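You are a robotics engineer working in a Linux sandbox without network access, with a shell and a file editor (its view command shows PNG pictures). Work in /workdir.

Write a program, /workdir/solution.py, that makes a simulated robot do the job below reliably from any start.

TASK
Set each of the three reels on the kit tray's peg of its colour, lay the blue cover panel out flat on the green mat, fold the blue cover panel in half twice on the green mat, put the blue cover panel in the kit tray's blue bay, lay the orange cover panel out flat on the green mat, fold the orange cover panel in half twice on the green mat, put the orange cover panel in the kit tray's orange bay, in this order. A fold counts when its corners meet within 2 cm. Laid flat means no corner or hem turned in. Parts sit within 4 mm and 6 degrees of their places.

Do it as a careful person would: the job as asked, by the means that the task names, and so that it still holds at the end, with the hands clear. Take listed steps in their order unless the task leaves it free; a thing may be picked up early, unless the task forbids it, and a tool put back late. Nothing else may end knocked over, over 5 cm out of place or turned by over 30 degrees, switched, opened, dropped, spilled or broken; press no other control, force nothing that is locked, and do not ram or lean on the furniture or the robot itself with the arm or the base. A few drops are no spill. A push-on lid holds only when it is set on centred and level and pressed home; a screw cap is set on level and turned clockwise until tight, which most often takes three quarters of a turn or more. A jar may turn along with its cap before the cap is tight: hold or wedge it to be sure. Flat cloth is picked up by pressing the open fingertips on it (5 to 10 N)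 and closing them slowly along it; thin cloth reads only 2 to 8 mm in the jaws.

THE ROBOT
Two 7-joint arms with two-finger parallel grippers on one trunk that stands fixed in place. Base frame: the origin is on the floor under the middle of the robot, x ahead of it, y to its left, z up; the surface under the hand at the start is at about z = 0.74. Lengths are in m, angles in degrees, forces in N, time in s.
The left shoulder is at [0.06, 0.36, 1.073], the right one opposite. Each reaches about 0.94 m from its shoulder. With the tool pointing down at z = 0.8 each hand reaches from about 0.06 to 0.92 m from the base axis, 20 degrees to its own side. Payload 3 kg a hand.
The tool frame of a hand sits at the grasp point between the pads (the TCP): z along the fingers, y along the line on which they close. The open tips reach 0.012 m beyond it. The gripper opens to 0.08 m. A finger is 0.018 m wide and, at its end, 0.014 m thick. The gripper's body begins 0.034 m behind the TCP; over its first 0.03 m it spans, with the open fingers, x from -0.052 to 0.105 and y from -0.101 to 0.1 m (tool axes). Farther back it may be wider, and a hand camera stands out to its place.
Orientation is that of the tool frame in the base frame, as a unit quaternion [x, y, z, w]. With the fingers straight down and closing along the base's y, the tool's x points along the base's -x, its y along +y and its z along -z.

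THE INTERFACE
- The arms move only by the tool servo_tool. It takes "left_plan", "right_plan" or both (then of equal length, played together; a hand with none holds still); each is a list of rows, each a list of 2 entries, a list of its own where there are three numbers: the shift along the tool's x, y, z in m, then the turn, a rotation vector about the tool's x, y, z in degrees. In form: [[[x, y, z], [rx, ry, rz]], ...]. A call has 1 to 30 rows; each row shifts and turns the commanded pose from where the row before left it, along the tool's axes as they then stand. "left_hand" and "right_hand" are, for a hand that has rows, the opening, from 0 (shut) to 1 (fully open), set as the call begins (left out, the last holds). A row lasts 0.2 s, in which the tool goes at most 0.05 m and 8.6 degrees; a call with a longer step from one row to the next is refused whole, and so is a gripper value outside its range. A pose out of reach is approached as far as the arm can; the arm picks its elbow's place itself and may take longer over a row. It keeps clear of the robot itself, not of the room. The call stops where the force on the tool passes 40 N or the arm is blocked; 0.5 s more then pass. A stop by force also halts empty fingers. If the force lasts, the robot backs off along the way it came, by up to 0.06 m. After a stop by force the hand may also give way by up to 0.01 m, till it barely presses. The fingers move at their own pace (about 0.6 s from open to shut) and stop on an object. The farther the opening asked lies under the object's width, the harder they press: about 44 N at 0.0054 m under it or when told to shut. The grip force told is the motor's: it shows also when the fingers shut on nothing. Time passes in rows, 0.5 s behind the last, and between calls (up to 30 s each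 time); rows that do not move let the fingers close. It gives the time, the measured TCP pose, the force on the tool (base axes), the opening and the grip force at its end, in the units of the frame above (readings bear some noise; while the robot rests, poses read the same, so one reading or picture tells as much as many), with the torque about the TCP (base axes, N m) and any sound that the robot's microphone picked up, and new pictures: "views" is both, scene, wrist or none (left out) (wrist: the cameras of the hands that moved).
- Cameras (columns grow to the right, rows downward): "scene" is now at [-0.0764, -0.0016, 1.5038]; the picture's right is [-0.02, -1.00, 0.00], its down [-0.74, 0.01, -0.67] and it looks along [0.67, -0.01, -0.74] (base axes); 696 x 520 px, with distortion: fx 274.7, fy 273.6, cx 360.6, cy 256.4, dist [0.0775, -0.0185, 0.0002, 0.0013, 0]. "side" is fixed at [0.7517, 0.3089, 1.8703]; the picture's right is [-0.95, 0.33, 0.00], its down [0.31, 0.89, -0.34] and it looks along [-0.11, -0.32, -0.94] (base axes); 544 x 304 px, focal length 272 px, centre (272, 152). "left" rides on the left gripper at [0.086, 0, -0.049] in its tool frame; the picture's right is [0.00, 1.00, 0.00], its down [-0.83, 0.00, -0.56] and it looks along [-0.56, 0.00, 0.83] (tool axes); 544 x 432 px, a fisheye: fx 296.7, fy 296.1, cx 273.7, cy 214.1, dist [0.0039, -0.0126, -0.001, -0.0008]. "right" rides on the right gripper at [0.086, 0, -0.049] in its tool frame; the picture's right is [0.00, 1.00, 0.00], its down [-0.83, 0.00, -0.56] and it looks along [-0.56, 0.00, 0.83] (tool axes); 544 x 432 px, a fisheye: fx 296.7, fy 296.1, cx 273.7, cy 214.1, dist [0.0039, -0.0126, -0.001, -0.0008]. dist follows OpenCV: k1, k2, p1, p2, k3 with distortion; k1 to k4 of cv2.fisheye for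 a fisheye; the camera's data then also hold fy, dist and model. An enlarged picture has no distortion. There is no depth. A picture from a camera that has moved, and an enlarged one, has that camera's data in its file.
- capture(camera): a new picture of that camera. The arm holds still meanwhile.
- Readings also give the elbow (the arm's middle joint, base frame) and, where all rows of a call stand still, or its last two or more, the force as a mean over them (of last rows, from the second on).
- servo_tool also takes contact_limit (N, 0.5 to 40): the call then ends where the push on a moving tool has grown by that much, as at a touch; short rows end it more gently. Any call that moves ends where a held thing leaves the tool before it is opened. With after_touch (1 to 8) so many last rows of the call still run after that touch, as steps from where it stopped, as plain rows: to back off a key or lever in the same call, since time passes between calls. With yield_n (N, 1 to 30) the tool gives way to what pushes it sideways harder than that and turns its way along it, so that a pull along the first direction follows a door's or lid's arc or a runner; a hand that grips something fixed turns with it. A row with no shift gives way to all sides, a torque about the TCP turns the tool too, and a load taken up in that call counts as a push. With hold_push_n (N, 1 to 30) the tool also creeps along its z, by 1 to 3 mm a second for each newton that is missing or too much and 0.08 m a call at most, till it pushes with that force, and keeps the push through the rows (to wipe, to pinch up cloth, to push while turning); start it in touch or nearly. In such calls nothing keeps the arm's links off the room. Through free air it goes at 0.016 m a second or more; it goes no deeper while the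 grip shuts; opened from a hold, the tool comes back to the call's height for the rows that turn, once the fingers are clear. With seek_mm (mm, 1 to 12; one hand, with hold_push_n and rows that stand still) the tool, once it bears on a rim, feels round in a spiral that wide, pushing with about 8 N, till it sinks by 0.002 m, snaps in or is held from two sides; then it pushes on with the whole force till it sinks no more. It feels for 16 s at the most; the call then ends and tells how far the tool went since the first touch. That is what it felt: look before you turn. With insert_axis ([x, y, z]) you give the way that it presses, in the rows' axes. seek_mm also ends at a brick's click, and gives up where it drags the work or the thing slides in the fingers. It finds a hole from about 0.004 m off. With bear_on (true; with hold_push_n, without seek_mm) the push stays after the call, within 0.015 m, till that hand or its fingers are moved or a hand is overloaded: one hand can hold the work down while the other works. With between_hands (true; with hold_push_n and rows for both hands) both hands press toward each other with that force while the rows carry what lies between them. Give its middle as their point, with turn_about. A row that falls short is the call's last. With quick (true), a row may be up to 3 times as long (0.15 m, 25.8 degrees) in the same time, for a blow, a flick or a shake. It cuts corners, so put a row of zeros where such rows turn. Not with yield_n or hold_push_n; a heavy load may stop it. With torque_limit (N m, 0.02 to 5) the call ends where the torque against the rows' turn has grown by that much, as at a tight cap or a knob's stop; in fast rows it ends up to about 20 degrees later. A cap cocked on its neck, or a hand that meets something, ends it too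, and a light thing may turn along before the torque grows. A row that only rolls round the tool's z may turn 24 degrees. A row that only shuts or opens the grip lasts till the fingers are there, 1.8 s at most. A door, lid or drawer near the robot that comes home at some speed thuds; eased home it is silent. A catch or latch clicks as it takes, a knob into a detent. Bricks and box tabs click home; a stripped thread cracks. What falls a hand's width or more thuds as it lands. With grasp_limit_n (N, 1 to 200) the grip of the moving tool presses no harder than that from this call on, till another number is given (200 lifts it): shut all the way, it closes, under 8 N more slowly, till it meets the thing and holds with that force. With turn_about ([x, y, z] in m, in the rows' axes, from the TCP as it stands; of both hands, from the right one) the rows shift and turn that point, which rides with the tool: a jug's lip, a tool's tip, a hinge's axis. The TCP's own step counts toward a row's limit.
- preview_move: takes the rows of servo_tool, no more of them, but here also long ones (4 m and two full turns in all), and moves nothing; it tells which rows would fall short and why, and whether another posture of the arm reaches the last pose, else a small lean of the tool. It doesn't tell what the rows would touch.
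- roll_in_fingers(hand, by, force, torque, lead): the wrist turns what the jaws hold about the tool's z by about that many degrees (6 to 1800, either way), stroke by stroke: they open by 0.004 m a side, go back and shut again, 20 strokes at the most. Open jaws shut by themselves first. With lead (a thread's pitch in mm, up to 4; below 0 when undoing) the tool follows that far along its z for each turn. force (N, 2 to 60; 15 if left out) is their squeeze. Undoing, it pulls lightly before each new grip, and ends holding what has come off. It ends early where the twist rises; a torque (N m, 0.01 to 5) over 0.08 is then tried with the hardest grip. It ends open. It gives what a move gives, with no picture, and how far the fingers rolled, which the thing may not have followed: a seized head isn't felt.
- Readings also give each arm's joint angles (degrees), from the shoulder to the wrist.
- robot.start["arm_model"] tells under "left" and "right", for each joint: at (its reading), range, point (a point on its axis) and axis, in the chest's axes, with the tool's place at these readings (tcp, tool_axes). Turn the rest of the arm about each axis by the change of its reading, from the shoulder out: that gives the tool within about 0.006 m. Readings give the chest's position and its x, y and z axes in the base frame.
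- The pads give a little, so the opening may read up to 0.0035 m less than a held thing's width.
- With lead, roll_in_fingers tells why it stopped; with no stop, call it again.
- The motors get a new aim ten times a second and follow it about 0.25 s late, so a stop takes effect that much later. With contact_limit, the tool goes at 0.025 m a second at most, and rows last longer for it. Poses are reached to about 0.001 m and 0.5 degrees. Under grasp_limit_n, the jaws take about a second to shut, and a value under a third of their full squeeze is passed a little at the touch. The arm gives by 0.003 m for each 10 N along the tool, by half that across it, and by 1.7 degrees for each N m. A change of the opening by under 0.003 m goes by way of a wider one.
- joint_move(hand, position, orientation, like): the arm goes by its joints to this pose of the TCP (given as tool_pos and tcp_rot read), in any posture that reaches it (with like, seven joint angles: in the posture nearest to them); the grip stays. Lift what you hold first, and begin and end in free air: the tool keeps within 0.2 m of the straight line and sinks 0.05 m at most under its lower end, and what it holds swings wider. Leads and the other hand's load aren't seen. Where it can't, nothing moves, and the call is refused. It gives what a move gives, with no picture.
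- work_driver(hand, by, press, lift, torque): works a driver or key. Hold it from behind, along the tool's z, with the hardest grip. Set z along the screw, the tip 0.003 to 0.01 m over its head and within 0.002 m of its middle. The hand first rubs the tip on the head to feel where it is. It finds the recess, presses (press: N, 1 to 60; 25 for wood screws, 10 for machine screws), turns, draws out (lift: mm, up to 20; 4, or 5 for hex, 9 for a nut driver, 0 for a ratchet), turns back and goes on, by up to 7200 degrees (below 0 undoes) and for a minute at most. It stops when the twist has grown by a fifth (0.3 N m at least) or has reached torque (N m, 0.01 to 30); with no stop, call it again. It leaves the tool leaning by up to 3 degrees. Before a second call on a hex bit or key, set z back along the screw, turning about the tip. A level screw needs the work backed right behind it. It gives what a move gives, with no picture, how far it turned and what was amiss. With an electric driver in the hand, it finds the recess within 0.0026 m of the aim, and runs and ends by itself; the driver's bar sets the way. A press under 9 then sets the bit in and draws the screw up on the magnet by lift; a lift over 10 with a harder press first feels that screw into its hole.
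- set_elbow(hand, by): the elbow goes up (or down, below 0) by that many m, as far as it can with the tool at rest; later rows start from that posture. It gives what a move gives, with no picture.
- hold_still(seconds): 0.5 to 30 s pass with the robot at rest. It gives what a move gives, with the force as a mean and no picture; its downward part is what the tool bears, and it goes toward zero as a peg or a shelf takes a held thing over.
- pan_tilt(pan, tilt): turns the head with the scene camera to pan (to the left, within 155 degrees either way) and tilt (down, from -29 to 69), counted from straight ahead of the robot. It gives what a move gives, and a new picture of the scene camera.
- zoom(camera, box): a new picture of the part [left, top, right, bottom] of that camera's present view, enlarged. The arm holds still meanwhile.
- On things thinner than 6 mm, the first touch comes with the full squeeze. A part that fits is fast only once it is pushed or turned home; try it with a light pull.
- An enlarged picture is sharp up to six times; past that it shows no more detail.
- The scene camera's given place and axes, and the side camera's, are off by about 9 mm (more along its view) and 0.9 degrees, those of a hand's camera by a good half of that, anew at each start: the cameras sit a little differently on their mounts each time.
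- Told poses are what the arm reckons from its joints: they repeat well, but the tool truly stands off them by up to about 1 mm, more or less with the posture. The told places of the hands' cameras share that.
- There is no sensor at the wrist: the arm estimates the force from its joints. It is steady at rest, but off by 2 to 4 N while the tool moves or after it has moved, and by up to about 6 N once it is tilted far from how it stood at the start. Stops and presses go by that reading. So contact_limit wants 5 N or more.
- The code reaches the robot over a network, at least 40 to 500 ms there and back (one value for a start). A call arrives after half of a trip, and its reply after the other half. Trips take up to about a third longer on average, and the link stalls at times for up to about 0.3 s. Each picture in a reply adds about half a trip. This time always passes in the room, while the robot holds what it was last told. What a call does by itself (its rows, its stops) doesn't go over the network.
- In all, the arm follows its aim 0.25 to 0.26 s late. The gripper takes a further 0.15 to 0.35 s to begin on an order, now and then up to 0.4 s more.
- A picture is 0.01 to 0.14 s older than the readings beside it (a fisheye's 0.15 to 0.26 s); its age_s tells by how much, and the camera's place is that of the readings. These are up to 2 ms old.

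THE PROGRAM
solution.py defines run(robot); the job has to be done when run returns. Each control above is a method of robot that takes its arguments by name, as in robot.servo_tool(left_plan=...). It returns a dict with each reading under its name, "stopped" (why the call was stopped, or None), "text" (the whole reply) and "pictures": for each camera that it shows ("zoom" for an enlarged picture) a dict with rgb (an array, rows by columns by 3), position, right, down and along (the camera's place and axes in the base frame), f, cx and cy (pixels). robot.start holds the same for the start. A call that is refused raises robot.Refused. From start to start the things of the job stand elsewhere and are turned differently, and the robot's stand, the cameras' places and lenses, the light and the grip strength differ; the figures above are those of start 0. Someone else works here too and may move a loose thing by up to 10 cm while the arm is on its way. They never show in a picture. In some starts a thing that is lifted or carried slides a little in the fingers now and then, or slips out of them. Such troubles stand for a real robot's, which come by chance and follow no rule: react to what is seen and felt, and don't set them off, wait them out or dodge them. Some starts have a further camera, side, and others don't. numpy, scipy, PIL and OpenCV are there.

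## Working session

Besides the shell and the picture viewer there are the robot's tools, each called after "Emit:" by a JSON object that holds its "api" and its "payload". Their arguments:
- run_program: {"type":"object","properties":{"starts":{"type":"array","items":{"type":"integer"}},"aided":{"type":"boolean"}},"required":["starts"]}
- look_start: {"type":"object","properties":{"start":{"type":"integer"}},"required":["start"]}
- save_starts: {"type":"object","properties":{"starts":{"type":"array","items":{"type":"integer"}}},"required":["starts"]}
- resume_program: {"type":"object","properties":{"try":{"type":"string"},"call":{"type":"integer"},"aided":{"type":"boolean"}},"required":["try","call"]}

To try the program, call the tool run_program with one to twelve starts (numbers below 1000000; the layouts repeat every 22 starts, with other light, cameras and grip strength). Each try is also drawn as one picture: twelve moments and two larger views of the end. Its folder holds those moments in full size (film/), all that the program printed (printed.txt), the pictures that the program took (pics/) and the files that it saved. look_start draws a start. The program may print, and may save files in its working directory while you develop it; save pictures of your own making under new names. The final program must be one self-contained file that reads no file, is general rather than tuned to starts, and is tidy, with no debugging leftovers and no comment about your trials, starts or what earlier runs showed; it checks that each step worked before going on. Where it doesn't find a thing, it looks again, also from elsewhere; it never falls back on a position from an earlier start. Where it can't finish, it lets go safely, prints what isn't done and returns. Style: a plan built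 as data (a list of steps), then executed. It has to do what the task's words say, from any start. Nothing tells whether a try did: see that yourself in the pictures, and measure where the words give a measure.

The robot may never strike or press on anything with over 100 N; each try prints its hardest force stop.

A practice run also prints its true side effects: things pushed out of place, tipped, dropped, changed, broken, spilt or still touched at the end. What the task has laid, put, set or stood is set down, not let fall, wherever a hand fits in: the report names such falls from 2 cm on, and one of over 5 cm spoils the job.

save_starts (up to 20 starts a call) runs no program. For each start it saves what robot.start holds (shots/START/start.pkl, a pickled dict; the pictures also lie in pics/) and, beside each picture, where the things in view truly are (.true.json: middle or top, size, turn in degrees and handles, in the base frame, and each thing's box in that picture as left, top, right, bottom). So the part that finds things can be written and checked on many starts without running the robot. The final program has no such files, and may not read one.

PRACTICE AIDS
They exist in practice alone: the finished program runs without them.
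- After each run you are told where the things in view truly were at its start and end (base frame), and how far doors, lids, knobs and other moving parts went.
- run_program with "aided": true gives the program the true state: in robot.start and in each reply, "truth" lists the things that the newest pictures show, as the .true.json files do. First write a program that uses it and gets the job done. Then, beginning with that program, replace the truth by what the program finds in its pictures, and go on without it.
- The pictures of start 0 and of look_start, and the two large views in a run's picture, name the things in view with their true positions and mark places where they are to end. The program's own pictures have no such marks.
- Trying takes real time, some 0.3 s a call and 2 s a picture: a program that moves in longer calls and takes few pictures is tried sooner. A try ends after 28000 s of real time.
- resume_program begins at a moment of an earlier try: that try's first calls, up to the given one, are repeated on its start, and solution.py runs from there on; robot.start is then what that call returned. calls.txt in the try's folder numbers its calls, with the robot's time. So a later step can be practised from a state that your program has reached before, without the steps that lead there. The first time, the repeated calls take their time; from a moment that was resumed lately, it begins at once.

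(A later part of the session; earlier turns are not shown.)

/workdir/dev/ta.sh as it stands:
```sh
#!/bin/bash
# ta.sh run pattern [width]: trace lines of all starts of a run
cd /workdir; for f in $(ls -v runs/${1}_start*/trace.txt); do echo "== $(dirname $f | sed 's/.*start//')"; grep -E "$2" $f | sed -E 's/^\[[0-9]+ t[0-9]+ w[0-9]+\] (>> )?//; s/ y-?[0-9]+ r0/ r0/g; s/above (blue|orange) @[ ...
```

Emit:
{"api": "run_program", "payload": {"starts": [0,1,2,3,4,5,6,8,10,11,13,15], "aided": true}}

```text
start 0: the program ran to its end; ended at 647 s after 337 calls; force stops 0; side effects: none; picture: runs/073_start0/film.png
truly, at the start (base frame, m): kit tray middle [0.657, -0.388, 0.775], turned 120.0 degrees; orange thread reel middle [0.601, -0.057, 0.767], turned 143.0 degrees; blue thread reel middle [0.888, -0.082, 0.765], turned -56.0 degrees; elastic reel middle [0.875, 0.017, 0.757], turned 139.0 degrees; blue cover panel middle [0.517, 0.331, 0.74], its own corners [[0.384, 0.517, 0.737], [0.377, 0.177, 0.711], [0.642, 0.15, 0.742], [0.664, 0.491, 0.741]], 100% lying open; green mat top [0.59, 0.015, 0.742], turned -90.0 degrees; kit tray's blue bay top [0.757, -0.331, 0.744], turned 120.0 degrees; orange cover panel middle [0.797, 0.333, 0.741], its own corners [[0.959, 0.171, 0.74], [0.925, 0.51, 0.74], [0.644, 0.49, 0.743], [0.678, 0.152, 0.742]], 100% lying open; kit tray's orange bay top [0.557, -0.446, 0.744], turned 120.0 degrees
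truly, at the end (base frame, m): kit tray middle [0.662, -0.394, 0.775], turned 120.0 degrees; orange thread reel middle [0.624, -0.326, 0.791], turned 143.0 degrees; blue thread reel middle [0.701, -0.461, 0.791], turned -48.0 degrees; elastic reel middle [0.663, -0.393, 0.783], turned 140.0 degrees; blue cover panel middle [0.768, -0.336, 0.75], its own corners [[0.757, -0.441, 0.744], [0.762, -0.431, 0.746], [0.74, -0.44, 0.744], [0.74, -0.439, 0.745]], 27% lying open; green mat top [0.59, 0.015, 0.742], turned -90.0 degrees; kit tray's blue bay top [0.763, -0.337, 0.744], turned 120.0 degrees; orange cover panel middle [0.563, -0.465, 0.75], its own corners [[0.576, -0.366, 0.744], [0.578, -0.366, 0.745], [0.587, -0.356, 0.744], [0.57, -0.37, 0.747]], 26% lying open; kit tray's orange bay top [0.561, -0.45, 0.744], turned 120.0 degrees
truly, parts that move: top grey cabinet drawer slides from 0 (shut) to 315 (open) mm: 0 at the start, 0 to 0 on the way, 0 at the end
lay the orange panel out flat on the mat: the fingers did not get hold of the cloth

start 1: the program ran to its end; ended at 241 s after 144 calls; force stops 0; side effects: none; picture: runs/073_start1/film.png
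truly, at the start (base frame, m): kit tray middle [0.573, -0.367, 0.777], turned -100.0 degrees; orange thread reel middle [0.483, 0.008, 0.767], turned 112.0 degrees; blue thread reel middle [0.779, -0.116, 0.765], turned -84.0 degrees; elastic reel middle [0.687, -0.154, 0.757], turned 28.0 degrees; blue cover panel middle [0.36, 0.196, 0.739], its own corners [[0.226, 0.366, 0.705], [0.232, 0.026, 0.718], [0.503, 0.03, 0.742], [0.488, 0.371, 0.742]], 100% lying open; green mat top [0.44, -0.135, 0.742], turned -90.0 degrees; kit tray's blue bay top [0.459, -0.348, 0.746], turned -100.0 degrees; orange cover panel middle [0.593, 0.208, 0.741], its own corners [[0.777, 0.072, 0.74], [0.693, 0.402, 0.74], [0.418, 0.341, 0.743], [0.502, 0.011, 0.742]], 100% lying open; kit tray's orange bay top [0.687, -0.386, 0.745], turned -100.0 degrees
truly, at the end (base frame, m): kit tray middle [0.576, -0.499, 0.775], turned -101.0 degrees; orange thread reel middle [0.562, -0.575, 0.791], turned 105.0 degrees; blue thread reel middle [0.591, -0.422, 0.791], turned -83.0 degrees; elastic reel middle [0.577, -0.499, 0.783], turned 59.0 degrees; blue cover panel middle [0.347, -0.048, 0.74], its own corners [[0.227, 0.026, 0.697], [0.25, 0.018, 0.712], [0.482, 0.036, 0.742], [0.473, 0.039, 0.745]], 48% lying open; green mat top [0.44, -0.135, 0.742], turned -90.0 degrees; kit tray's blue bay top [0.462, -0.477, 0.744], turned -101.0 degrees; orange cover panel middle [0.719, 0.253, 0.74], its own corners [[0.871, 0.081, 0.74], [0.858, 0.422, 0.74], [0.576, 0.419, 0.741], [0.589, 0.078, 0.74]], 100% lying open; kit tray's orange bay top [0.689, -0.52, 0.744], turned -101.0 degrees
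truly, parts that move: top grey cabinet drawer slides from 0 (shut) to 315 (open) mm: 0 at the start, 0 to 0 on the way, 0 at the end
fold the blue panel in half again: the right hand fell short of [  0.467  -0.119   0.79   90.    -13.    -12.   ]

start 2: the program ran to its end; ended at 276 s after 169 calls; force stops 1, the hardest at 40 N; side effects: none; picture: runs/073_start2/film.png
truly, at the start (base frame, m): kit tray middle [0.556, -0.322, 0.775], turned 68.0 degrees; orange thread reel middle [0.707, -0.012, 0.765], turned -157.0 degrees; blue thread reel middle [0.518, 0.053, 0.767], turned -137.0 degrees; elastic reel middle [0.524, -0.054, 0.759], turned 80.0 degrees; blue cover panel middle [0.36, 0.404, 0.739], its own corners [[0.219, 0.562, 0.695], [0.236, 0.224, 0.735], [0.516, 0.25, 0.744], [0.473, 0.589, 0.741]], 100% lying open; green mat top [0.44, 0.065, 0.742], turned -90.0 degrees; kit tray's blue bay top [0.663, -0.365, 0.744], turned 68.0 degrees; orange cover panel middle [0.611, 0.384, 0.741], its own corners [[0.788, 0.239, 0.74], [0.721, 0.573, 0.74], [0.443, 0.525, 0.742], [0.511, 0.191, 0.742]], 100% lying open; kit tray's orange bay top [0.449, -0.279, 0.744], turned 68.0 degrees
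truly, at the end (base frame, m): kit tray middle [0.563, -0.342, 0.775], turned 73.0 degrees; orange thread reel middle [0.586, -0.267, 0.791], turned -157.0 degrees; blue thread reel middle [0.541, -0.417, 0.791], turned -135.0 degrees; elastic reel middle [0.564, -0.342, 0.783], turned 90.0 degrees; blue cover panel middle [0.36, -0.036, 0.742], its own corners [[0.223, 0.035, 0.711], [0.231, 0.033, 0.715], [0.495, 0.05, 0.742], [0.485, 0.053, 0.743]], 50% lying open; green mat top [0.44, 0.065, 0.742], turned -90.0 degrees; kit tray's blue bay top [0.673, -0.375, 0.744], turned 73.0 degrees; orange cover panel middle [0.722, 0.456, 0.74], its own corners [[0.87, 0.281, 0.74], [0.865, 0.622, 0.74], [0.583, 0.624, 0.741], [0.588, 0.286, 0.74]], 100% lying open; kit tray's orange bay top [0.452, -0.309, 0.744], turned 73.0 degrees
truly, parts that move: top grey cabinet drawer slides from 0 (shut) to 315 (open) mm: 0 at the start, 0 to 0 on the way, 0 at the end; second grey cabinet drawer slides from 0 (shut) to 315 (open) mm: 0 at the start, 0 to 0 on the way, 0 at the end
fold the blue panel in half again: the right hand fell short of [  0.47   -0.109   0.79   90.    -13.    -12.   ]

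start 3: the program ran to its end; ended at 748 s after 384 calls; force stops 0; side effects: none; picture: runs/073_start3/film.png
truly, at the start (base frame, m): kit tray middle [0.55, -0.21, 0.777], turned -4.0 degrees; orange thread reel middle [0.819, -0.009, 0.765], turned -60.0 degrees; blue thread reel middle [0.723, 0.074, 0.765], turned 174.0 degrees; elastic reel middle [0.781, -0.124, 0.757], turned 43.0 degrees; blue cover panel middle [0.46, 0.274, 0.739], its own corners [[0.326, 0.45, 0.714], [0.33, 0.109, 0.714], [0.597, 0.103, 0.742], [0.594, 0.445, 0.742]], 100% lying open; green mat top [0.54, -0.035, 0.742], turned -90.0 degrees; kit tray's blue bay top [0.542, -0.325, 0.746], turned -4.0 degrees; orange cover panel middle [0.687, 0.26, 0.741], its own corners [[0.863, 0.114, 0.74], [0.798, 0.449, 0.74], [0.52, 0.402, 0.743], [0.585, 0.068, 0.742]], 100% lying open; kit tray's orange bay top [0.557, -0.094, 0.746], turned -4.0 degrees
truly, at the end (base frame, m): kit tray middle [0.549, -0.214, 0.777], turned -5.0 degrees; orange thread reel middle [0.626, -0.22, 0.793], turned -56.0 degrees; blue thread reel middle [0.47, -0.207, 0.793], turned 177.0 degrees; elastic reel middle [0.548, -0.214, 0.785], turned 6.0 degrees; blue cover panel middle [0.531, -0.333, 0.759], its own corners [[0.461, -0.264, 0.748], [0.494, -0.264, 0.748], [0.474, -0.252, 0.746], [0.474, -0.257, 0.747]], 20% lying open; green mat top [0.54, -0.035, 0.742], turned -90.0 degrees; kit tray's blue bay top [0.539, -0.329, 0.746], turned -5.0 degrees; orange cover panel middle [0.554, -0.097, 0.757], its own corners [[0.624, -0.11, 0.746], [0.626, -0.142, 0.746], [0.619, -0.17, 0.746], [0.554, -0.029, 0.781]], 24% lying open; kit tray's orange bay top [0.559, -0.099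, 0.746], turned -5.0 degrees
truly, parts that move: top grey cabinet drawer slides from 0 (shut) to 315 (open) mm: 0 at the start, 0 to 0 on the way, 0 at the end
make room on the mat: the tray is still in the way
lay the orange panel out flat on the mat: the fingers did not get hold of the cloth

start 4: the program ran to its end; ended at 254 s after 151 calls; force stops 2, the hardest at 40 N; side effects: none; picture: runs/073_start4/film.png
truly, at the start (base frame, m): kit tray middle [0.611, -0.382, 0.775], turned 113.0 degrees; orange thread reel middle [0.543, -0.133, 0.767], turned -99.0 degrees; blue thread reel middle [0.846, 0.064, 0.765], turned -121.0 degrees; elastic reel middle [0.831, -0.036, 0.757], turned 49.0 degrees; blue cover panel middle [0.405, 0.334, 0.739], its own corners [[0.269, 0.498, 0.696], [0.283, 0.159, 0.721], [0.555, 0.174, 0.742], [0.525, 0.514, 0.742]], 99% lying open; green mat top [0.49, 0.015, 0.742], turned -90.0 degrees; kit tray's blue bay top [0.717, -0.337, 0.744], turned 113.0 degrees; orange cover panel middle [0.693, 0.365, 0.741], its own corners [[0.784, 0.154, 0.74], [0.878, 0.482, 0.74], [0.609, 0.567, 0.741], [0.516, 0.24, 0.741]], 100% lying open; kit tray's orange bay top [0.504, -0.427, 0.744], turned 113.0 degrees
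truly, at the end (base frame, m): kit tray middle [0.611, -0.382, 0.775], turned 113.0 degrees; orange thread reel middle [0.58, -0.31, 0.791], turned -101.0 degrees; blue thread reel middle [0.641, -0.455, 0.791], turned -127.0 degrees; elastic reel middle [0.611, -0.383, 0.783], turned 50.0 degrees; blue cover panel middle [0.391, -0.034, 0.744], its own corners [[0.354, 0.052, 0.743], [0.34, 0.04, 0.745], [0.517, 0.047, 0.742], [0.507, 0.052, 0.743]], 42% lying open; green mat top [0.49, 0.015, 0.742], turned -90.0 degrees; kit tray's blue bay top [0.717, -0.337, 0.744], turned 113.0 degrees; orange cover panel middle [0.771, 0.406, 0.74], its own corners [[0.918, 0.23, 0.74], [0.915, 0.572, 0.74], [0.632, 0.576, 0.741], [0.636, 0.236, 0.74]], 100% lying open; kit tray's orange bay top [0.504, -0.427, 0.744], turned 113.0 degrees
truly, parts that move: top grey cabinet drawer slides from 0 (shut) to 315 (open) mm: 0 at the start, 0 to 0 on the way, 0 at the end
fold the blue panel in half again: the right hand fell short of [  0.463  -0.107   0.838  90.    -13.     -5.   ]

start 5: the program ran to its end; ended at 362 s after 224 calls; force stops 0; side effects: none; picture: runs/073_start5/film.png
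truly, at the start (base frame, m): kit tray middle [0.591, -0.384, 0.775], turned 96.0 degrees; orange thread reel middle [0.84, -0.034, 0.765], turned -39.0 degrees; blue thread reel middle [0.811, -0.141, 0.765], turned -64.0 degrees; elastic reel middle [0.573, -0.107, 0.759], turned 40.0 degrees; blue cover panel middle [0.472, 0.314, 0.74], its own corners [[0.322, 0.482, 0.723], [0.337, 0.142, 0.737], [0.618, 0.15, 0.744], [0.598, 0.491, 0.741]], 100% lying open; green mat top [0.54, -0.035, 0.742], turned -90.0 degrees; kit tray's blue bay top [0.706, -0.372, 0.744], turned 96.0 degrees; orange cover panel middle [0.741, 0.312, 0.741], its own corners [[0.843, 0.107, 0.74], [0.92, 0.439, 0.74], [0.647, 0.51, 0.741], [0.57, 0.178, 0.741]], 100% lying open; kit tray's orange bay top [0.476, -0.396, 0.744], turned 96.0 degrees
truly, at the end (base frame, m): kit tray middle [0.584, -0.387, 0.775], turned 95.0 degrees; orange thread reel middle [0.578, -0.31, 0.791], turned 14.0 degrees; blue thread reel middle [0.591, -0.465, 0.791], turned -60.0 degrees; elastic reel middle [0.584, -0.387, 0.783], turned 34.0 degrees; blue cover panel middle [0.582, -0.056, 0.751], its own corners [[0.646, 0.019, 0.742], [0.631, -0.013, 0.743], [0.612, 0.017, 0.742], [0.614, 0.024, 0.743]], 16% lying open; green mat top [0.54, -0.035, 0.742], turned -90.0 degrees; kit tray's blue bay top [0.7, -0.377, 0.744], turned 95.0 degrees; orange cover panel middle [0.817, 0.355, 0.74], its own corners [[0.955, 0.173, 0.74], [0.967, 0.514, 0.74], [0.686, 0.531, 0.741], [0.676, 0.19, 0.74]], 100% lying open; kit tray's orange bay top [0.469, -0.398, 0.744], turned 95.0 degrees
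truly, parts that move: top grey cabinet drawer slides from 0 (shut) to 315 (open) mm: 0 at the start, 0 to 0 on the way, 0 at the end; second grey cabinet drawer slides from 0 (shut) to 315 (open) mm: 0 at the start, 0 to 0 on the way, 0 at the end
put the blue panel in its bay: the blue panel is not to be seen
put the blue panel in its bay: a move was stopped in row 4 (right hand): the held thing left the tool; the commanded pose is now the measured one

start 6: the program ran to its end; ended at 301 s after 183 calls; force stops 5, the hardest at 40 N; side effects: none; picture: runs/073_start6/film.png
truly, at the start (base frame, m): kit tray middle [0.602, -0.413, 0.775], turned -95.0 degrees; orange thread reel middle [0.634, -0.15, 0.765], turned 151.0 degrees; blue thread reel middle [0.659, -0.08, 0.765], turned -173.0 degrees; elastic reel middle [0.727, 0.016, 0.757], turned 134.0 degrees; blue cover panel middle [0.361, 0.309, 0.739], its own corners [[0.219, 0.458, 0.688], [0.246, 0.123, 0.738], [0.524, 0.163, 0.74], [0.465, 0.499, 0.741]], 100% lying open; green mat top [0.44, -0.035, 0.742], turned -90.0 degrees; kit tray's blue bay top [0.487, -0.403, 0.744], turned -95.0 degrees; orange cover panel middle [0.625, 0.292, 0.741], its own corners [[0.743, 0.096, 0.74], [0.793, 0.433, 0.74], [0.515, 0.482, 0.741], [0.466, 0.145, 0.742]], 100% lying open; kit tray's orange bay top [0.717, -0.423, 0.744], turned -95.0 degrees
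truly, at the end (base frame, m): kit tray middle [0.601, -0.413, 0.775], turned -95.0 degrees; orange thread reel middle [0.594, -0.49, 0.791], turned 157.0 degrees; blue thread reel middle [0.607, -0.335, 0.791], turned -172.0 degrees; elastic reel middle [0.601, -0.413, 0.783], turned 130.0 degrees; blue cover panel middle [0.355, -0.035, 0.741], its own corners [[0.223, 0.043, 0.708], [0.225, 0.04, 0.71], [0.49, 0.05, 0.742], [0.484, 0.05, 0.743]], 49% lying open; green mat top [0.44, -0.035, 0.742], turned -90.0 degrees; kit tray's blue bay top [0.486, -0.403, 0.744], turned -95.0 degrees; orange cover panel middle [0.724, 0.355, 0.74], its own corners [[0.873, 0.181, 0.74], [0.865, 0.522, 0.74], [0.585, 0.524, 0.741], [0.591, 0.184, 0.74]], 100% lying open; kit tray's orange bay top [0.716, -0.423, 0.744], turned -95.0 degrees
truly, parts that move: top grey cabinet drawer slides from 0 (shut) to 315 (open) mm: 0 at the start, 0 to 0 on the way, 0 at the end; second grey cabinet drawer slides from 0 (shut) to 315 (open) mm: 0 at the start, 0 to 0 on the way, 0 at the end
lay the blue panel out flat on the mat: the fingers did not get hold of the cloth
fold the blue panel in half: the fingertips do not come to rest on the cloth
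fold the blue panel in half again: the right hand fell short of [  0.468  -0.105   0.79   90.    -13.    -12.   ]

start 8: the program ran to its end; ended at 524 s after 307 calls; force stops 1, the hardest at 40 N; side effects: none; picture: runs/073_start8/film.png
truly, at the start (base frame, m): kit tray middle [0.598, -0.368, 0.775], turned -91.0 degrees; orange thread reel middle [0.756, -0.038, 0.765], turned -32.0 degrees; blue thread reel middle [0.804, -0.129, 0.765], turned -44.0 degrees; elastic reel middle [0.602, -0.143, 0.759], turned -58.0 degrees; blue cover panel middle [0.476, 0.296, 0.741], its own corners [[0.338, 0.479, 0.739], [0.328, 0.138, 0.728], [0.606, 0.119, 0.742], [0.619, 0.46, 0.741]], 100% lying open; green mat top [0.54, -0.035, 0.742], turned -90.0 degrees; kit tray's blue bay top [0.483, -0.366, 0.744], turned -91.0 degrees; orange cover panel middle [0.737, 0.227, 0.741], its own corners [[0.856, 0.031, 0.74], [0.904, 0.368, 0.74], [0.627, 0.416, 0.741], [0.578, 0.079, 0.742]], 100% lying open; kit tray's orange bay top [0.714, -0.369, 0.744], turned -91.0 degrees
truly, at the end (base frame, m): kit tray middle [0.598, -0.368, 0.775], turned -91.0 degrees; orange thread reel middle [0.597, -0.446, 0.791], turned -27.0 degrees; blue thread reel middle [0.599, -0.289, 0.791], turned -46.0 degrees; elastic reel middle [0.598, -0.368, 0.783], turned -67.0 degrees; blue cover panel middle [0.474, -0.387, 0.759], its own corners [[0.48, -0.38, 0.744], [0.542, -0.318, 0.764], [0.562, -0.315, 0.744], [0.499, -0.363, 0.744]], 24% lying open; green mat top [0.54, -0.035, 0.742], turned -90.0 degrees; kit tray's blue bay top [0.482, -0.367, 0.744], turned -91.0 degrees; orange cover panel middle [0.713, -0.369, 0.754], its own corners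 [[0.645, -0.463, 0.755], [0.648, -0.462, 0.76], [0.654, -0.44, 0.778], [0.787, -0.353, 0.776]], 25% lying open; kit tray's orange bay top [0.713, -0.369, 0.744], turned -91.0 degrees
truly, parts that move: top grey cabinet drawer slides from 0 (shut) to 315 (open) mm: 0 at the start, 0 to 0 on the way, 0 at the end; second grey cabinet drawer slides from 0 (shut) to 315 (open) mm: 0 at the start, 0 to 0 on the way, 0 at the end
put the blue panel in its bay: a move was stopped in row 3 (right hand): the held thing left the tool; the commanded pose is now the measured one

start 10: the program ran to its end; ended at 553 s after 314 calls; force stops 0; side effects: none; picture: runs/073_start10/film.png
truly, at the start (base frame, m): kit tray middle [0.695, -0.374, 0.776], turned 92.0 degrees; orange thread reel middle [0.848, -0.078, 0.765], turned 99.0 degrees; blue thread reel middle [0.784, -0.01, 0.765], turned 16.0 degrees; elastic reel middle [0.612, -0.151, 0.759], turned 82.0 degrees; blue cover panel middle [0.507, 0.22, 0.739], its own corners [[0.377, 0.388, 0.7], [0.382, 0.048, 0.718], [0.653, 0.057, 0.742], [0.631, 0.397, 0.742]], 99% lying open; green mat top [0.59, -0.085, 0.742], turned -90.0 degrees; kit tray's blue bay top [0.81, -0.371, 0.745], turned 92.0 degrees; orange cover panel middle [0.757, 0.22, 0.741], its own corners [[0.924, 0.063, 0.74], [0.88, 0.401, 0.74], [0.599, 0.373, 0.743], [0.643, 0.035, 0.742]], 100% lying open; kit tray's orange bay top [0.579, -0.377, 0.745], turned 92.0 degrees
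truly, at the end (base frame, m): kit tray middle [0.696, -0.376, 0.776], turned 91.0 degrees; orange thread reel middle [0.695, -0.298, 0.793], turned 114.0 degrees; blue thread reel middle [0.697, -0.454, 0.791], turned 16.0 degrees; elastic reel middle [0.695, -0.376, 0.784], turned 77.0 degrees; blue cover panel middle [0.815, -0.384, 0.754], its own corners [[0.76, -0.469, 0.746], [0.768, -0.458, 0.75], [0.747, -0.473, 0.744], [0.751, -0.471, 0.746]], 24% lying open; green mat top [0.59, -0.085, 0.742], turned -90.0 degrees; kit tray's blue bay top [0.811, -0.374, 0.745], turned 91.0 degrees; orange cover panel middle [0.581, -0.379, 0.754], its own corners [[0.643, -0.291, 0.746], [0.641, -0.298, 0.747], [0.645, -0.293, 0.747], [0.623, -0.3, 0.748]], 24% lying open; kit tray's orange bay top [0.58, -0.377, 0.745], turned 91.0 degrees
truly, parts that move: top grey cabinet drawer slides from 0 (shut) to 315 (open) mm: 0 at the start, 0 to 0 on the way, 0 at the end

start 11: the program ran to its end; ended at 259 s after 159 calls; force stops 5, the hardest at 40 N; side effects: none; picture: runs/073_start11/film.png
truly, at the start (base frame, m): kit tray middle [0.582, -0.393, 0.775], turned -100.0 degrees; orange thread reel middle [0.435, -0.108, 0.767], turned -1.0 degrees; blue thread reel middle [0.738, -0.027, 0.765], turned -67.0 degrees; elastic reel middle [0.585, -0.076, 0.759], turned -107.0 degrees; blue cover panel middle [0.424, 0.368, 0.74], its own corners [[0.282, 0.547, 0.737], [0.279, 0.206, 0.731], [0.558, 0.194, 0.743], [0.562, 0.535, 0.741]], 100% lying open; green mat top [0.49, 0.015, 0.742], turned -90.0 degrees; kit tray's blue bay top [0.468, -0.373, 0.744], turned -100.0 degrees; orange cover panel middle [0.666, 0.338,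 0.741], its own corners [[0.862, 0.22, 0.741], [0.748, 0.541, 0.74], [0.48, 0.454, 0.742], [0.595, 0.133, 0.742]], 100% lying open; kit tray's orange bay top [0.696, -0.413, 0.744], turned -100.0 degrees
truly, at the end (base frame, m): kit tray middle [0.582, -0.393, 0.775], turned -100.0 degrees; orange thread reel middle [0.568, -0.47, 0.791], turned 1.0 degrees; blue thread reel middle [0.697, -0.026, 0.758], turned -91.0 degrees; elastic reel middle [0.581, -0.393, 0.783], turned -100.0 degrees; blue cover panel middle [0.391, -0.035, 0.745], its own corners [[0.354, 0.049, 0.745], [0.335, 0.04, 0.746], [0.52, 0.046, 0.742], [0.508, 0.05, 0.745]], 42% lying open; green mat top [0.49, 0.015, 0.742], turned -90.0 degrees; kit tray's blue bay top [0.468, -0.373, 0.744], turned -100.0 degrees; orange cover panel middle [0.771, 0.403, 0.74], its own corners [[0.919, 0.229, 0.741], [0.912, 0.57, 0.74], [0.631, 0.571, 0.741], [0.638, 0.231, 0.74]], 100% lying open; kit tray's orange bay top [0.696, -0.413, 0.744], turned -100.0 degrees
truly, parts that move: top grey cabinet drawer slides from 0 (shut) to 315 (open) mm: 0 at the start, 0 to 0 on the way, 0 at the end; second grey cabinet drawer slides from 0 (shut) to 315 (open) mm: 0 at the start, 0 to 0 on the way, 0 at the end
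set reel 3 of 3 on its peg: a move was stopped in row 7 (right hand): the held thing left the tool; the commanded pose is now the measured one
set reel 3 of 3 on its peg: no reel is to be seen on the table
fold the blue panel in half: the fingertips do not come to rest on the cloth
fold the blue panel in half again: the right hand fell short of [  0.461  -0.107   0.838  90.    -13.     -5.   ]

start 13: the program ran to its end; ended at 178 s after 117 calls; force stops 0; side effects: none; picture: runs/073_start13/film.png
truly, at the start (base frame, m): kit tray middle [0.541, -0.359, 0.775], turned -80.0 degrees; orange thread reel middle [0.708, 0.066, 0.765], turned 81.0 degrees; blue thread reel middle [0.58, -0.104, 0.767], turned 163.0 degrees; elastic reel middle [0.497, -0.058, 0.759], turned 34.0 degrees; blue cover panel middle [0.406, 0.372, 0.739], its own corners [[0.278, 0.549, 0.709], [0.282, 0.209, 0.705], [0.541, 0.199, 0.744], [0.542, 0.541, 0.741]], 100% lying open; green mat top [0.49, 0.015, 0.742], turned -90.0 degrees; kit tray's blue bay top [0.428, -0.379, 0.744], turned -80.0 degrees; orange cover panel middle [0.696, 0.285, 0.741], its own corners [[0.87, 0.136, 0.74], [0.81, 0.472, 0.74], [0.531, 0.43, 0.743], [0.592, 0.096, 0.742]], 100% lying open; kit tray's orange bay top [0.655, -0.339, 0.744], turned -80.0 degrees
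truly, at the end (base frame, m): kit tray middle [0.541, -0.359, 0.775], turned -80.0 degrees; orange thread reel middle [0.555, -0.436, 0.791], turned 88.0 degrees; blue thread reel middle [0.528, -0.282, 0.791], turned 162.0 degrees; elastic reel middle [0.541, -0.358, 0.783], turned 145.0 degrees; blue cover panel middle [0.486, 0.007, 0.744], its own corners [[0.333, 0.175, 0.742], [0.377, -0.135, 0.743], [0.587, -0.073, 0.749], [0.613, 0.181, 0.744]], 97% lying open; green mat top [0.49, 0.015, 0.742], turned -90.0 degrees; kit tray's blue bay top [0.428, -0.379, 0.744], turned -80.0 degrees; orange cover panel middle [0.77, 0.404, 0.74], its own corners [[0.922, 0.232, 0.74], [0.909, 0.574, 0.74], [0.627, 0.57, 0.741], [0.642, 0.231, 0.74]], 100% lying open; kit tray's orange bay top [0.655, -0.339, 0.744], turned -80.0 degrees
truly, parts that move: top grey cabinet drawer slides from 0 (shut) to 315 (open) mm: 0 at the start, 0 to 0 on the way, 0 at the end; second grey cabinet drawer slides from 0 (shut) to 315 (open) mm: 0 at the start, 0 to 0 on the way, 0 at the end
lay the blue panel out flat on the mat: the blue panel does not lie open
lay the blue panel out flat on the mat: the blue panel does not lie open
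lay the blue panel out flat on the mat: the blue panel does not lie open

start 15: the program ran to its end; ended at 254 s after 132 calls; force stops 0; side effects: none; picture: runs/073_start15/film.png
truly, at the start (base frame, m): kit tray middle [0.496, -0.183, 0.777], turned -173.0 degrees; orange thread reel middle [0.796, 0.03, 0.765], turned -173.0 degrees; blue thread reel middle [0.691, -0.184, 0.765], turned 1.0 degrees; elastic reel middle [0.761, -0.151, 0.757], turned 135.0 degrees; blue cover panel middle [0.415, 0.367, 0.739], its own corners [[0.269, 0.511, 0.688], [0.305, 0.177, 0.74], [0.583, 0.226, 0.74], [0.514, 0.56, 0.741]], 100% lying open; green mat top [0.49, 0.015, 0.742], turned -90.0 degrees; kit tray's blue bay top [0.481, -0.069, 0.747], turned -173.0 degrees; orange cover panel middle [0.656, 0.342, 0.741], its own corners [[0.824, 0.187, 0.74], [0.777, 0.524, 0.74], [0.497, 0.493, 0.742], [0.544, 0.156, 0.742]], 100% lying open; kit tray's orange bay top [0.511, -0.298, 0.745], turned -173.0 degrees
truly, at the end (base frame, m): kit tray middle [0.577, -0.344, 0.775], turned -101.0 degrees; orange thread reel middle [0.563, -0.421, 0.791], turned -107.0 degrees; blue thread reel middle [0.592, -0.268, 0.791], turned -85.0 degrees; elastic reel middle [0.577, -0.345, 0.783], turned -146.0 degrees; blue cover panel middle [0.482, 0.009, 0.744], its own corners [[0.355, 0.198, 0.742], [0.336, -0.117, 0.742], [0.57, -0.088, 0.748], [0.632, 0.162, 0.744]], 96% lying open; green mat top [0.49, 0.015, 0.742], turned -90.0 degrees; kit tray's blue bay top [0.463, -0.322, 0.744], turned -101.0 degrees; orange cover panel middle [0.772, 0.405, 0.74], its own corners [[0.922, 0.231, 0.74], [0.913, 0.572, 0.74], [0.631, 0.572, 0.742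], [0.64, 0.232, 0.74]], 100% lying open; kit tray's orange bay top [0.69, -0.366, 0.744], turned -101.0 degrees
truly, parts that move: top grey cabinet drawer slides from 0 (shut) to 315 (open) mm: 0 at the start, 0 to 0 on the way, 0 at the end
lay the blue panel out flat on the mat: the blue panel does not lie open
lay the blue panel out flat on the mat: the blue panel does not lie open
lay the blue panel out flat on the mat: the blue panel does not lie open
```

```bash
cd /workdir; dev/ta.sh 073 'VARIANT|fold1|fold2|scooped|stowed|hang|laid|TROUBLE|False|MOVE|REFUSED' 150 | sed -E "s/r\[.*//; s/l\[.*//"
```

```text
== 0
VARIANT blue {'limit': 4, 'shut': 0, 'clamp': 0.005}
fold1 near -6,5 far -7,-1 ang 0.8 top13
overhangs 11,20
fold2 MAX 23 11,-2,0 -1,-5,4 0,3,0 -11,6,1 top22
scooped r:-36,-43,14 r0.60 F1 w3.8 MAX 13 3,1,1 -8,-1,4 4,-1,0 0,2,1 top28
hang w 3 121,106,139,131 
laid w 3 MAX 22  
stowed MAX 23  -84,-58,0 -78,-49,2 -75,-72,0 -74,-72,1  top29
VARIANT orange {'limit': 10, 'shut': 0, 'clamp': 0.01}
peel TROUBLE the fingers did not get hold of the cloth l:2,257,15 r0.54 F2 w0.0
draw_onto_mat TROUBLE the fingers did not get hold of the cloth l:2,257,15 r0.54 F2 w0.0
fold1 near -2,16 far -3,-2 ang 3.2 top18
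overhangs 13,7
fold2 MAX 24 2,7,0 8,2,2 4,1,10 -12,-11,5 top27
scooped r:-30,-44,14 r0.60 F6 w2.7 MAX 27 1,8,0 8,1,1 6,1,2 -17,-9,3 top38
hang w 2 144,138,117,96 
laid w 2 MAX 24  
stowed MAX 23  71,-54,0 70,-55,1 74,-68,0 70,-46,3  top33
== 1
VARIANT blue {'limit': 10, 'shut': 0, 'clamp': 0.01}
fold1 near -7,5 far -7,0 ang 0.6 top13
overhangs 10,20
MOVE the right hand fell short of [  0.467  -0.119   0.79   90.    -13.    -12.   ] l:-29,153,89 r0.49 F0 w2.1 r:-30,16,94 r0.43 F-1 w1.8 time_s: 223.
fold_again TROUBLE the right hand fell short of [  0.467  -0.119   0.79   90.    -13.    -12.   ] l:-29,153,89 r0.49 F0 w2.1 r:-30,16,94 r0.43 F-1 w1.
== fold the blue panel in half again False elbow-wall 0.40 elbowz 1.31
== 2
VARIANT blue {'limit': 200, 'shut': 0.007, 'clamp': 0.005}
fold1 near -9,5 far -8,2 ang 0.2 top12
overhangs 9,18
MOVE the right hand fell short of [  0.47   -0.109   0.79   90.    -13.    -12.   ] l:-16,-36,82 r0.49 F0 w2.0 r:-23,-174,92 r0.44 F-0 w1.6 time_s: 25
fold_again TROUBLE the right hand fell short of [  0.47   -0.109   0.79   90.    -13.    -12.   ] l:-16,-36,82 r0.49 F0 w2.0 r:-23,-174,92 r0.44 F-0 w
== fold the blue panel in half again False elbow-wall 0.21 elbowz 1.31
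== 3
VARIANT blue {'limit': 4, 'shut': 0, 'clamp': 0.01}
fold1 near -8,5 far -8,1 ang 0.2 top13
overhangs 12,19
fold2 MAX 16 9,2,5 -5,-2,5 1,-2,0 -6,1,1 top20
scooped r:-32,-2,14 r0.55 F7 w10.9 MAX 13 8,3,3 -4,-1,4 1,-1,0 -5,-0,1 top30
hang w 4 126,114,142,135 
laid w 4 MAX 34  
stowed MAX 33  -87,-59,2 -54,-62,2 -74,-72,0 -74,-67,1  top45
VARIANT orange {'limit': 10, 'shut': 0, 'clamp': 0.005}
peel TROUBLE the fingers did not get hold of the cloth r:-0,259,16 r0.75 F1 w0.0
draw_onto_mat TROUBLE the fingers did not get hold of the cloth r:-0,259,16 r0.75 F1 w0.0
fold1 near -6,4 far -6,-3 ang 0.6 top16
overhangs 11,7
fold2 open 0.29 94,84,1 94,79,2 73,83,5 -68,-7,12 top30
scooped r:-34,8,15 r0.55 F7 w3.4 open 0.27 95,83,0 101,75,1 80,80,5 -40,-2,39 top39
hang w 3 161,153,133,-24 
laid w 3 open 0. 
stowed open 0. 64,-5,0 68,-38,0 63,-66,0 -12,69,35  top46
== 4
VARIANT blue {'limit': 10, 'shut': 0, 'clamp': 0.005}
fold1 near -7,7 far -7,0 ang 1.0 top13
overhangs 11,20
MOVE the right hand fell short of [  0.463  -0.107   0.838  90.    -13.     -5.   ] l:-67,13,132 r0.49 F1 w2.0 r:-71,-122,136 r0.44 F4 w1.7 time_s: 23
fold_again TROUBLE the right hand fell short of [  0.463  -0.107   0.838  90.    -13.     -5.   ] l:-67,13,132 r0.49 F1 w2.0 r:-71,-122,136 r0.44 F4 w
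STOP recover row 1 (right hand): the force on the tool changed by as much as was a l:-189,14,25 r0.41 F3 w2.0 r:-188,-122,26 r0.35 F5 w1.7
== fold the blue panel in half again False elbow-wall 0.28 elbowz 1.33
== 5
VARIANT blue {'limit': 200, 'shut': 0.007, 'clamp': 0.01}
REFUSED joint_move left joint_move was refused: it found no way there; nothing moved
fold1 near 7,41 far 6,-3 ang 9.8 top19
overhangs 15,21
fold2 MAX 47 9,16,10 7,-30,2 -12,8,0 -5,5,2 top28
scooped r:-34,-1,15 r0.55 F-0 w7.7 MAX 45 11,16,6 10,-29,2 -14,7,0 -5,5,2 top36
hang w 7 231,226,231,230 
laid w 7 MAX 48  
see_from_above TROUBLE the blue panel is not to be seen 
stow TROUBLE the blue panel is not to be seen 
scooped r:45,-22,16 r0.61 F10 w10.5 MAX 45 24,4,2 9,-25,9 -18,7,0 -13,14,9 top48
MOVE a move was stopped in row 4 (right hand): the held thing left the tool; the commanded pose is now the measured one r:57,-31,36 r0.61 F-2 w7.7 tim
stow TROUBLE a move was stopped in row 4 (right hand): the held thing left the tool; the commanded pose is now the measured one r:57,-31,36 r0.61 F-2 
== put the blue panel in its bay False elbow-wall 0.29 elbowz 1.20
== 6
VARIANT blue {'limit': 4, 'shut': 0, 'clamp': 0.005}
peel TROUBLE the fingers did not get hold of the cloth r:1,258,15 r0.70 F1 w0.0
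draw_onto_mat TROUBLE the fingers did not get hold of the cloth r:1,258,15 r0.70 F1 w0.0
press TROUBLE the fingertips do not come to rest on the cloth l:-125,-2,16 r0.47 F2 w38.5 r:122,-9,15 r0.59 F-0 w38.7
pinch TROUBLE the fingertips do not come to rest on the cloth l:-125,-2,16 r0.47 F2 w38.5 r:122,-9,15 r0.59 F-0 w38.7
fold_once TROUBLE the fingertips do not come to rest on the cloth l:-125,-2,16 r0.47 F2 w38.5 r:122,-9,15 r0.59 F-0 w38.7
fold1 near -7,7 far -7,0 ang 0.8 top13
overhangs 11,20
MOVE the right hand fell short of [  0.468  -0.105   0.79   90.    -13.    -12.   ] l:-26,66,89 r0.48 F2 w1.8 r:-27,-71,96 r0.43 F2 w1.7 time_s: 284.7
fold_again TROUBLE the right hand fell short of [  0.468  -0.105   0.79   90.    -13.    -12.   ] l:-26,66,89 r0.48 F2 w1.8 r:-27,-71,96 r0.43 F2 w1.7
== fold the blue panel in half again False elbow-wall 0.31 elbowz 1.31
== 8
VARIANT blue {'limit': 200, 'shut': 0.007, 'clamp': 0.005}
fold1 near -6,7 far -6,-1 ang 1.0 top12
overhangs 11,19
fold2 MAX 12 5,1,1 -6,-3,5 2,2,0 -0,1,1 top20
scooped r:-36,5,15 r0.55 F6 w7.3 MAX 13 6,1,2 -6,-3,4 2,2,0 -0,1,1 top45
MOVE a move was stopped in row 3 (right hand): the held thing left the tool; the commanded pose is now the measured one r:-31,1,25 r0.55 F-1 w7.0 time
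stow TROUBLE a move was stopped in row 3 (right hand): the held thing left the tool; the commanded pose is now the measured one r:-31,1,25 r0.55 F-1 w
scooped r:-42,5,15 r0.55 F6 w10.0 MAX 27 2,1,2 -19,-1,4 8,0,0 7,-1,2 top45
hang w 9 230,124,157,230 
laid w 9 open 0. 
stowed open 0. 11,3,0 -52,-58,20 -55,-78,0 -7,-16,0  top57
VARIANT orange {'limit': 4, 'shut': 0, 'clamp': 0.01}
fold1 near -6,3 far -6,-3 ang 0.6 top16
overhangs 11,6
fold2 open 0.29 94,85,0 87,82,2 69,84,1 -77,-17,7 top33
scooped r:-42,7,15 r0.55 F2 w4.8 open 0.26 94,85,0 89,80,2 70,82,2 -38,-11,39 top39
hang w 4 148,144,129,-22 
laid w 5 open 0. 
stowed open 0. 91,-67,11 90,-64,16 68,-59,34 -21,73,32  top38
== 10
VARIANT blue {'limit': 10, 'shut': 0, 'clamp': 0.005}
fold1 near -7,5 far -7,-1 ang 0.6 top13
overhangs 12,20
fold2 MAX 11 4,-0,2 -5,-3,7 2,2,0 -1,2,2 top20
scooped r:-35,54,16 r0.59 F7 w4.3 MAX 14 3,0,1 -5,-7,6 3,3,0 -1,3,1 top44
hang w 4 112,101,128,119 
laid w 4 MAX 30  
stowed MAX 27  -92,-53,2 -81,-46,6 -97,-67,0 -94,-63,1  top47
VARIANT orange {'limit': 200, 'shut': 0.007, 'clamp': 0.01}
fold1 near -10,4 far -10,-7 ang 2.0 top20
overhangs 16,12
fold2 MAX 31 14,3,0 3,-5,1 -0,4,0 -16,-3,4 top28
scooped r:-30,50,15 r0.60 F8 w11.3 MAX 32 13,3,0 3,-5,1 0,5,1 -18,-2,4 top33
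hang w 10 147,131,127,105 
laid w 10 MAX 22  
stowed MAX 22  87,-64,0 81,-62,1 84,-65,1 79,-44,3  top44
== 11
MOVE a move was stopped in row 7 (right hand): the held thing left the tool; the commanded pose is now the measured one r:230,-83,149 r0.72 F1 w0.0 ti
mount_reel TROUBLE a move was stopped in row 7 (right hand): the held thing left the tool; the commanded pose is now the measured one r:230,-83,149 r0
== set reel 3 of 3 on its peg False elbow-wall 0.24 elbowz 1.16
VARIANT blue {'limit': 200, 'shut': 0.007, 'clamp': 0.01}
press TROUBLE the fingertips do not come to rest on the cloth l:-124,-17,15 r0.47 F0 w38.6 r:125,-3,15 r0.67 F1 w38.9
pinch TROUBLE the fingertips do not come to rest on the cloth l:-124,-17,15 r0.47 F0 w38.6 r:125,-3,15 r0.67 F1 w38.9
fold_once TROUBLE the fingertips do not come to rest on the cloth l:-124,-17,15 r0.47 F0 w38.6 r:125,-3,15 r0.67 F1 w38.9
fold1 near -7,7 far -7,0 ang 1.0 top12
overhangs 12,21
MOVE the right hand fell short of [  0.461  -0.107   0.838  90.    -13.     -5.   ] l:-62,14,124 r0.49 F0 w2.0 r:-67,-122,128 r0.44 F-0 w1.7 time_s: 2
fold_again TROUBLE the right hand fell short of [  0.461  -0.107   0.838  90.    -13.     -5.   ] l:-62,14,124 r0.49 F0 w2.0 r:-67,-122,128 r0.44 F-0 
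STOP recover row 1 (left hand): the force on the tool changed by as much as was as l:-184,14,26 r0.41 F3 w2.0 r:-185,-123,25 r0.35 F1 w1.7
== fold the blue panel in half again False elbow-wall 0.27 elbowz 1.33
== 13
VARIANT blue {'limit': 10, 'shut': 0, 'clamp': 0.01}
== lay the blue panel out flat on the mat False elbow-wall 0.24 elbowz 1.14
== 15
VARIANT blue {'limit': 4, 'shut': 0, 'clamp': 0.01}
== lay the blue panel out flat on the mat False elbow-wall 0.24 elbowz 1.09
```

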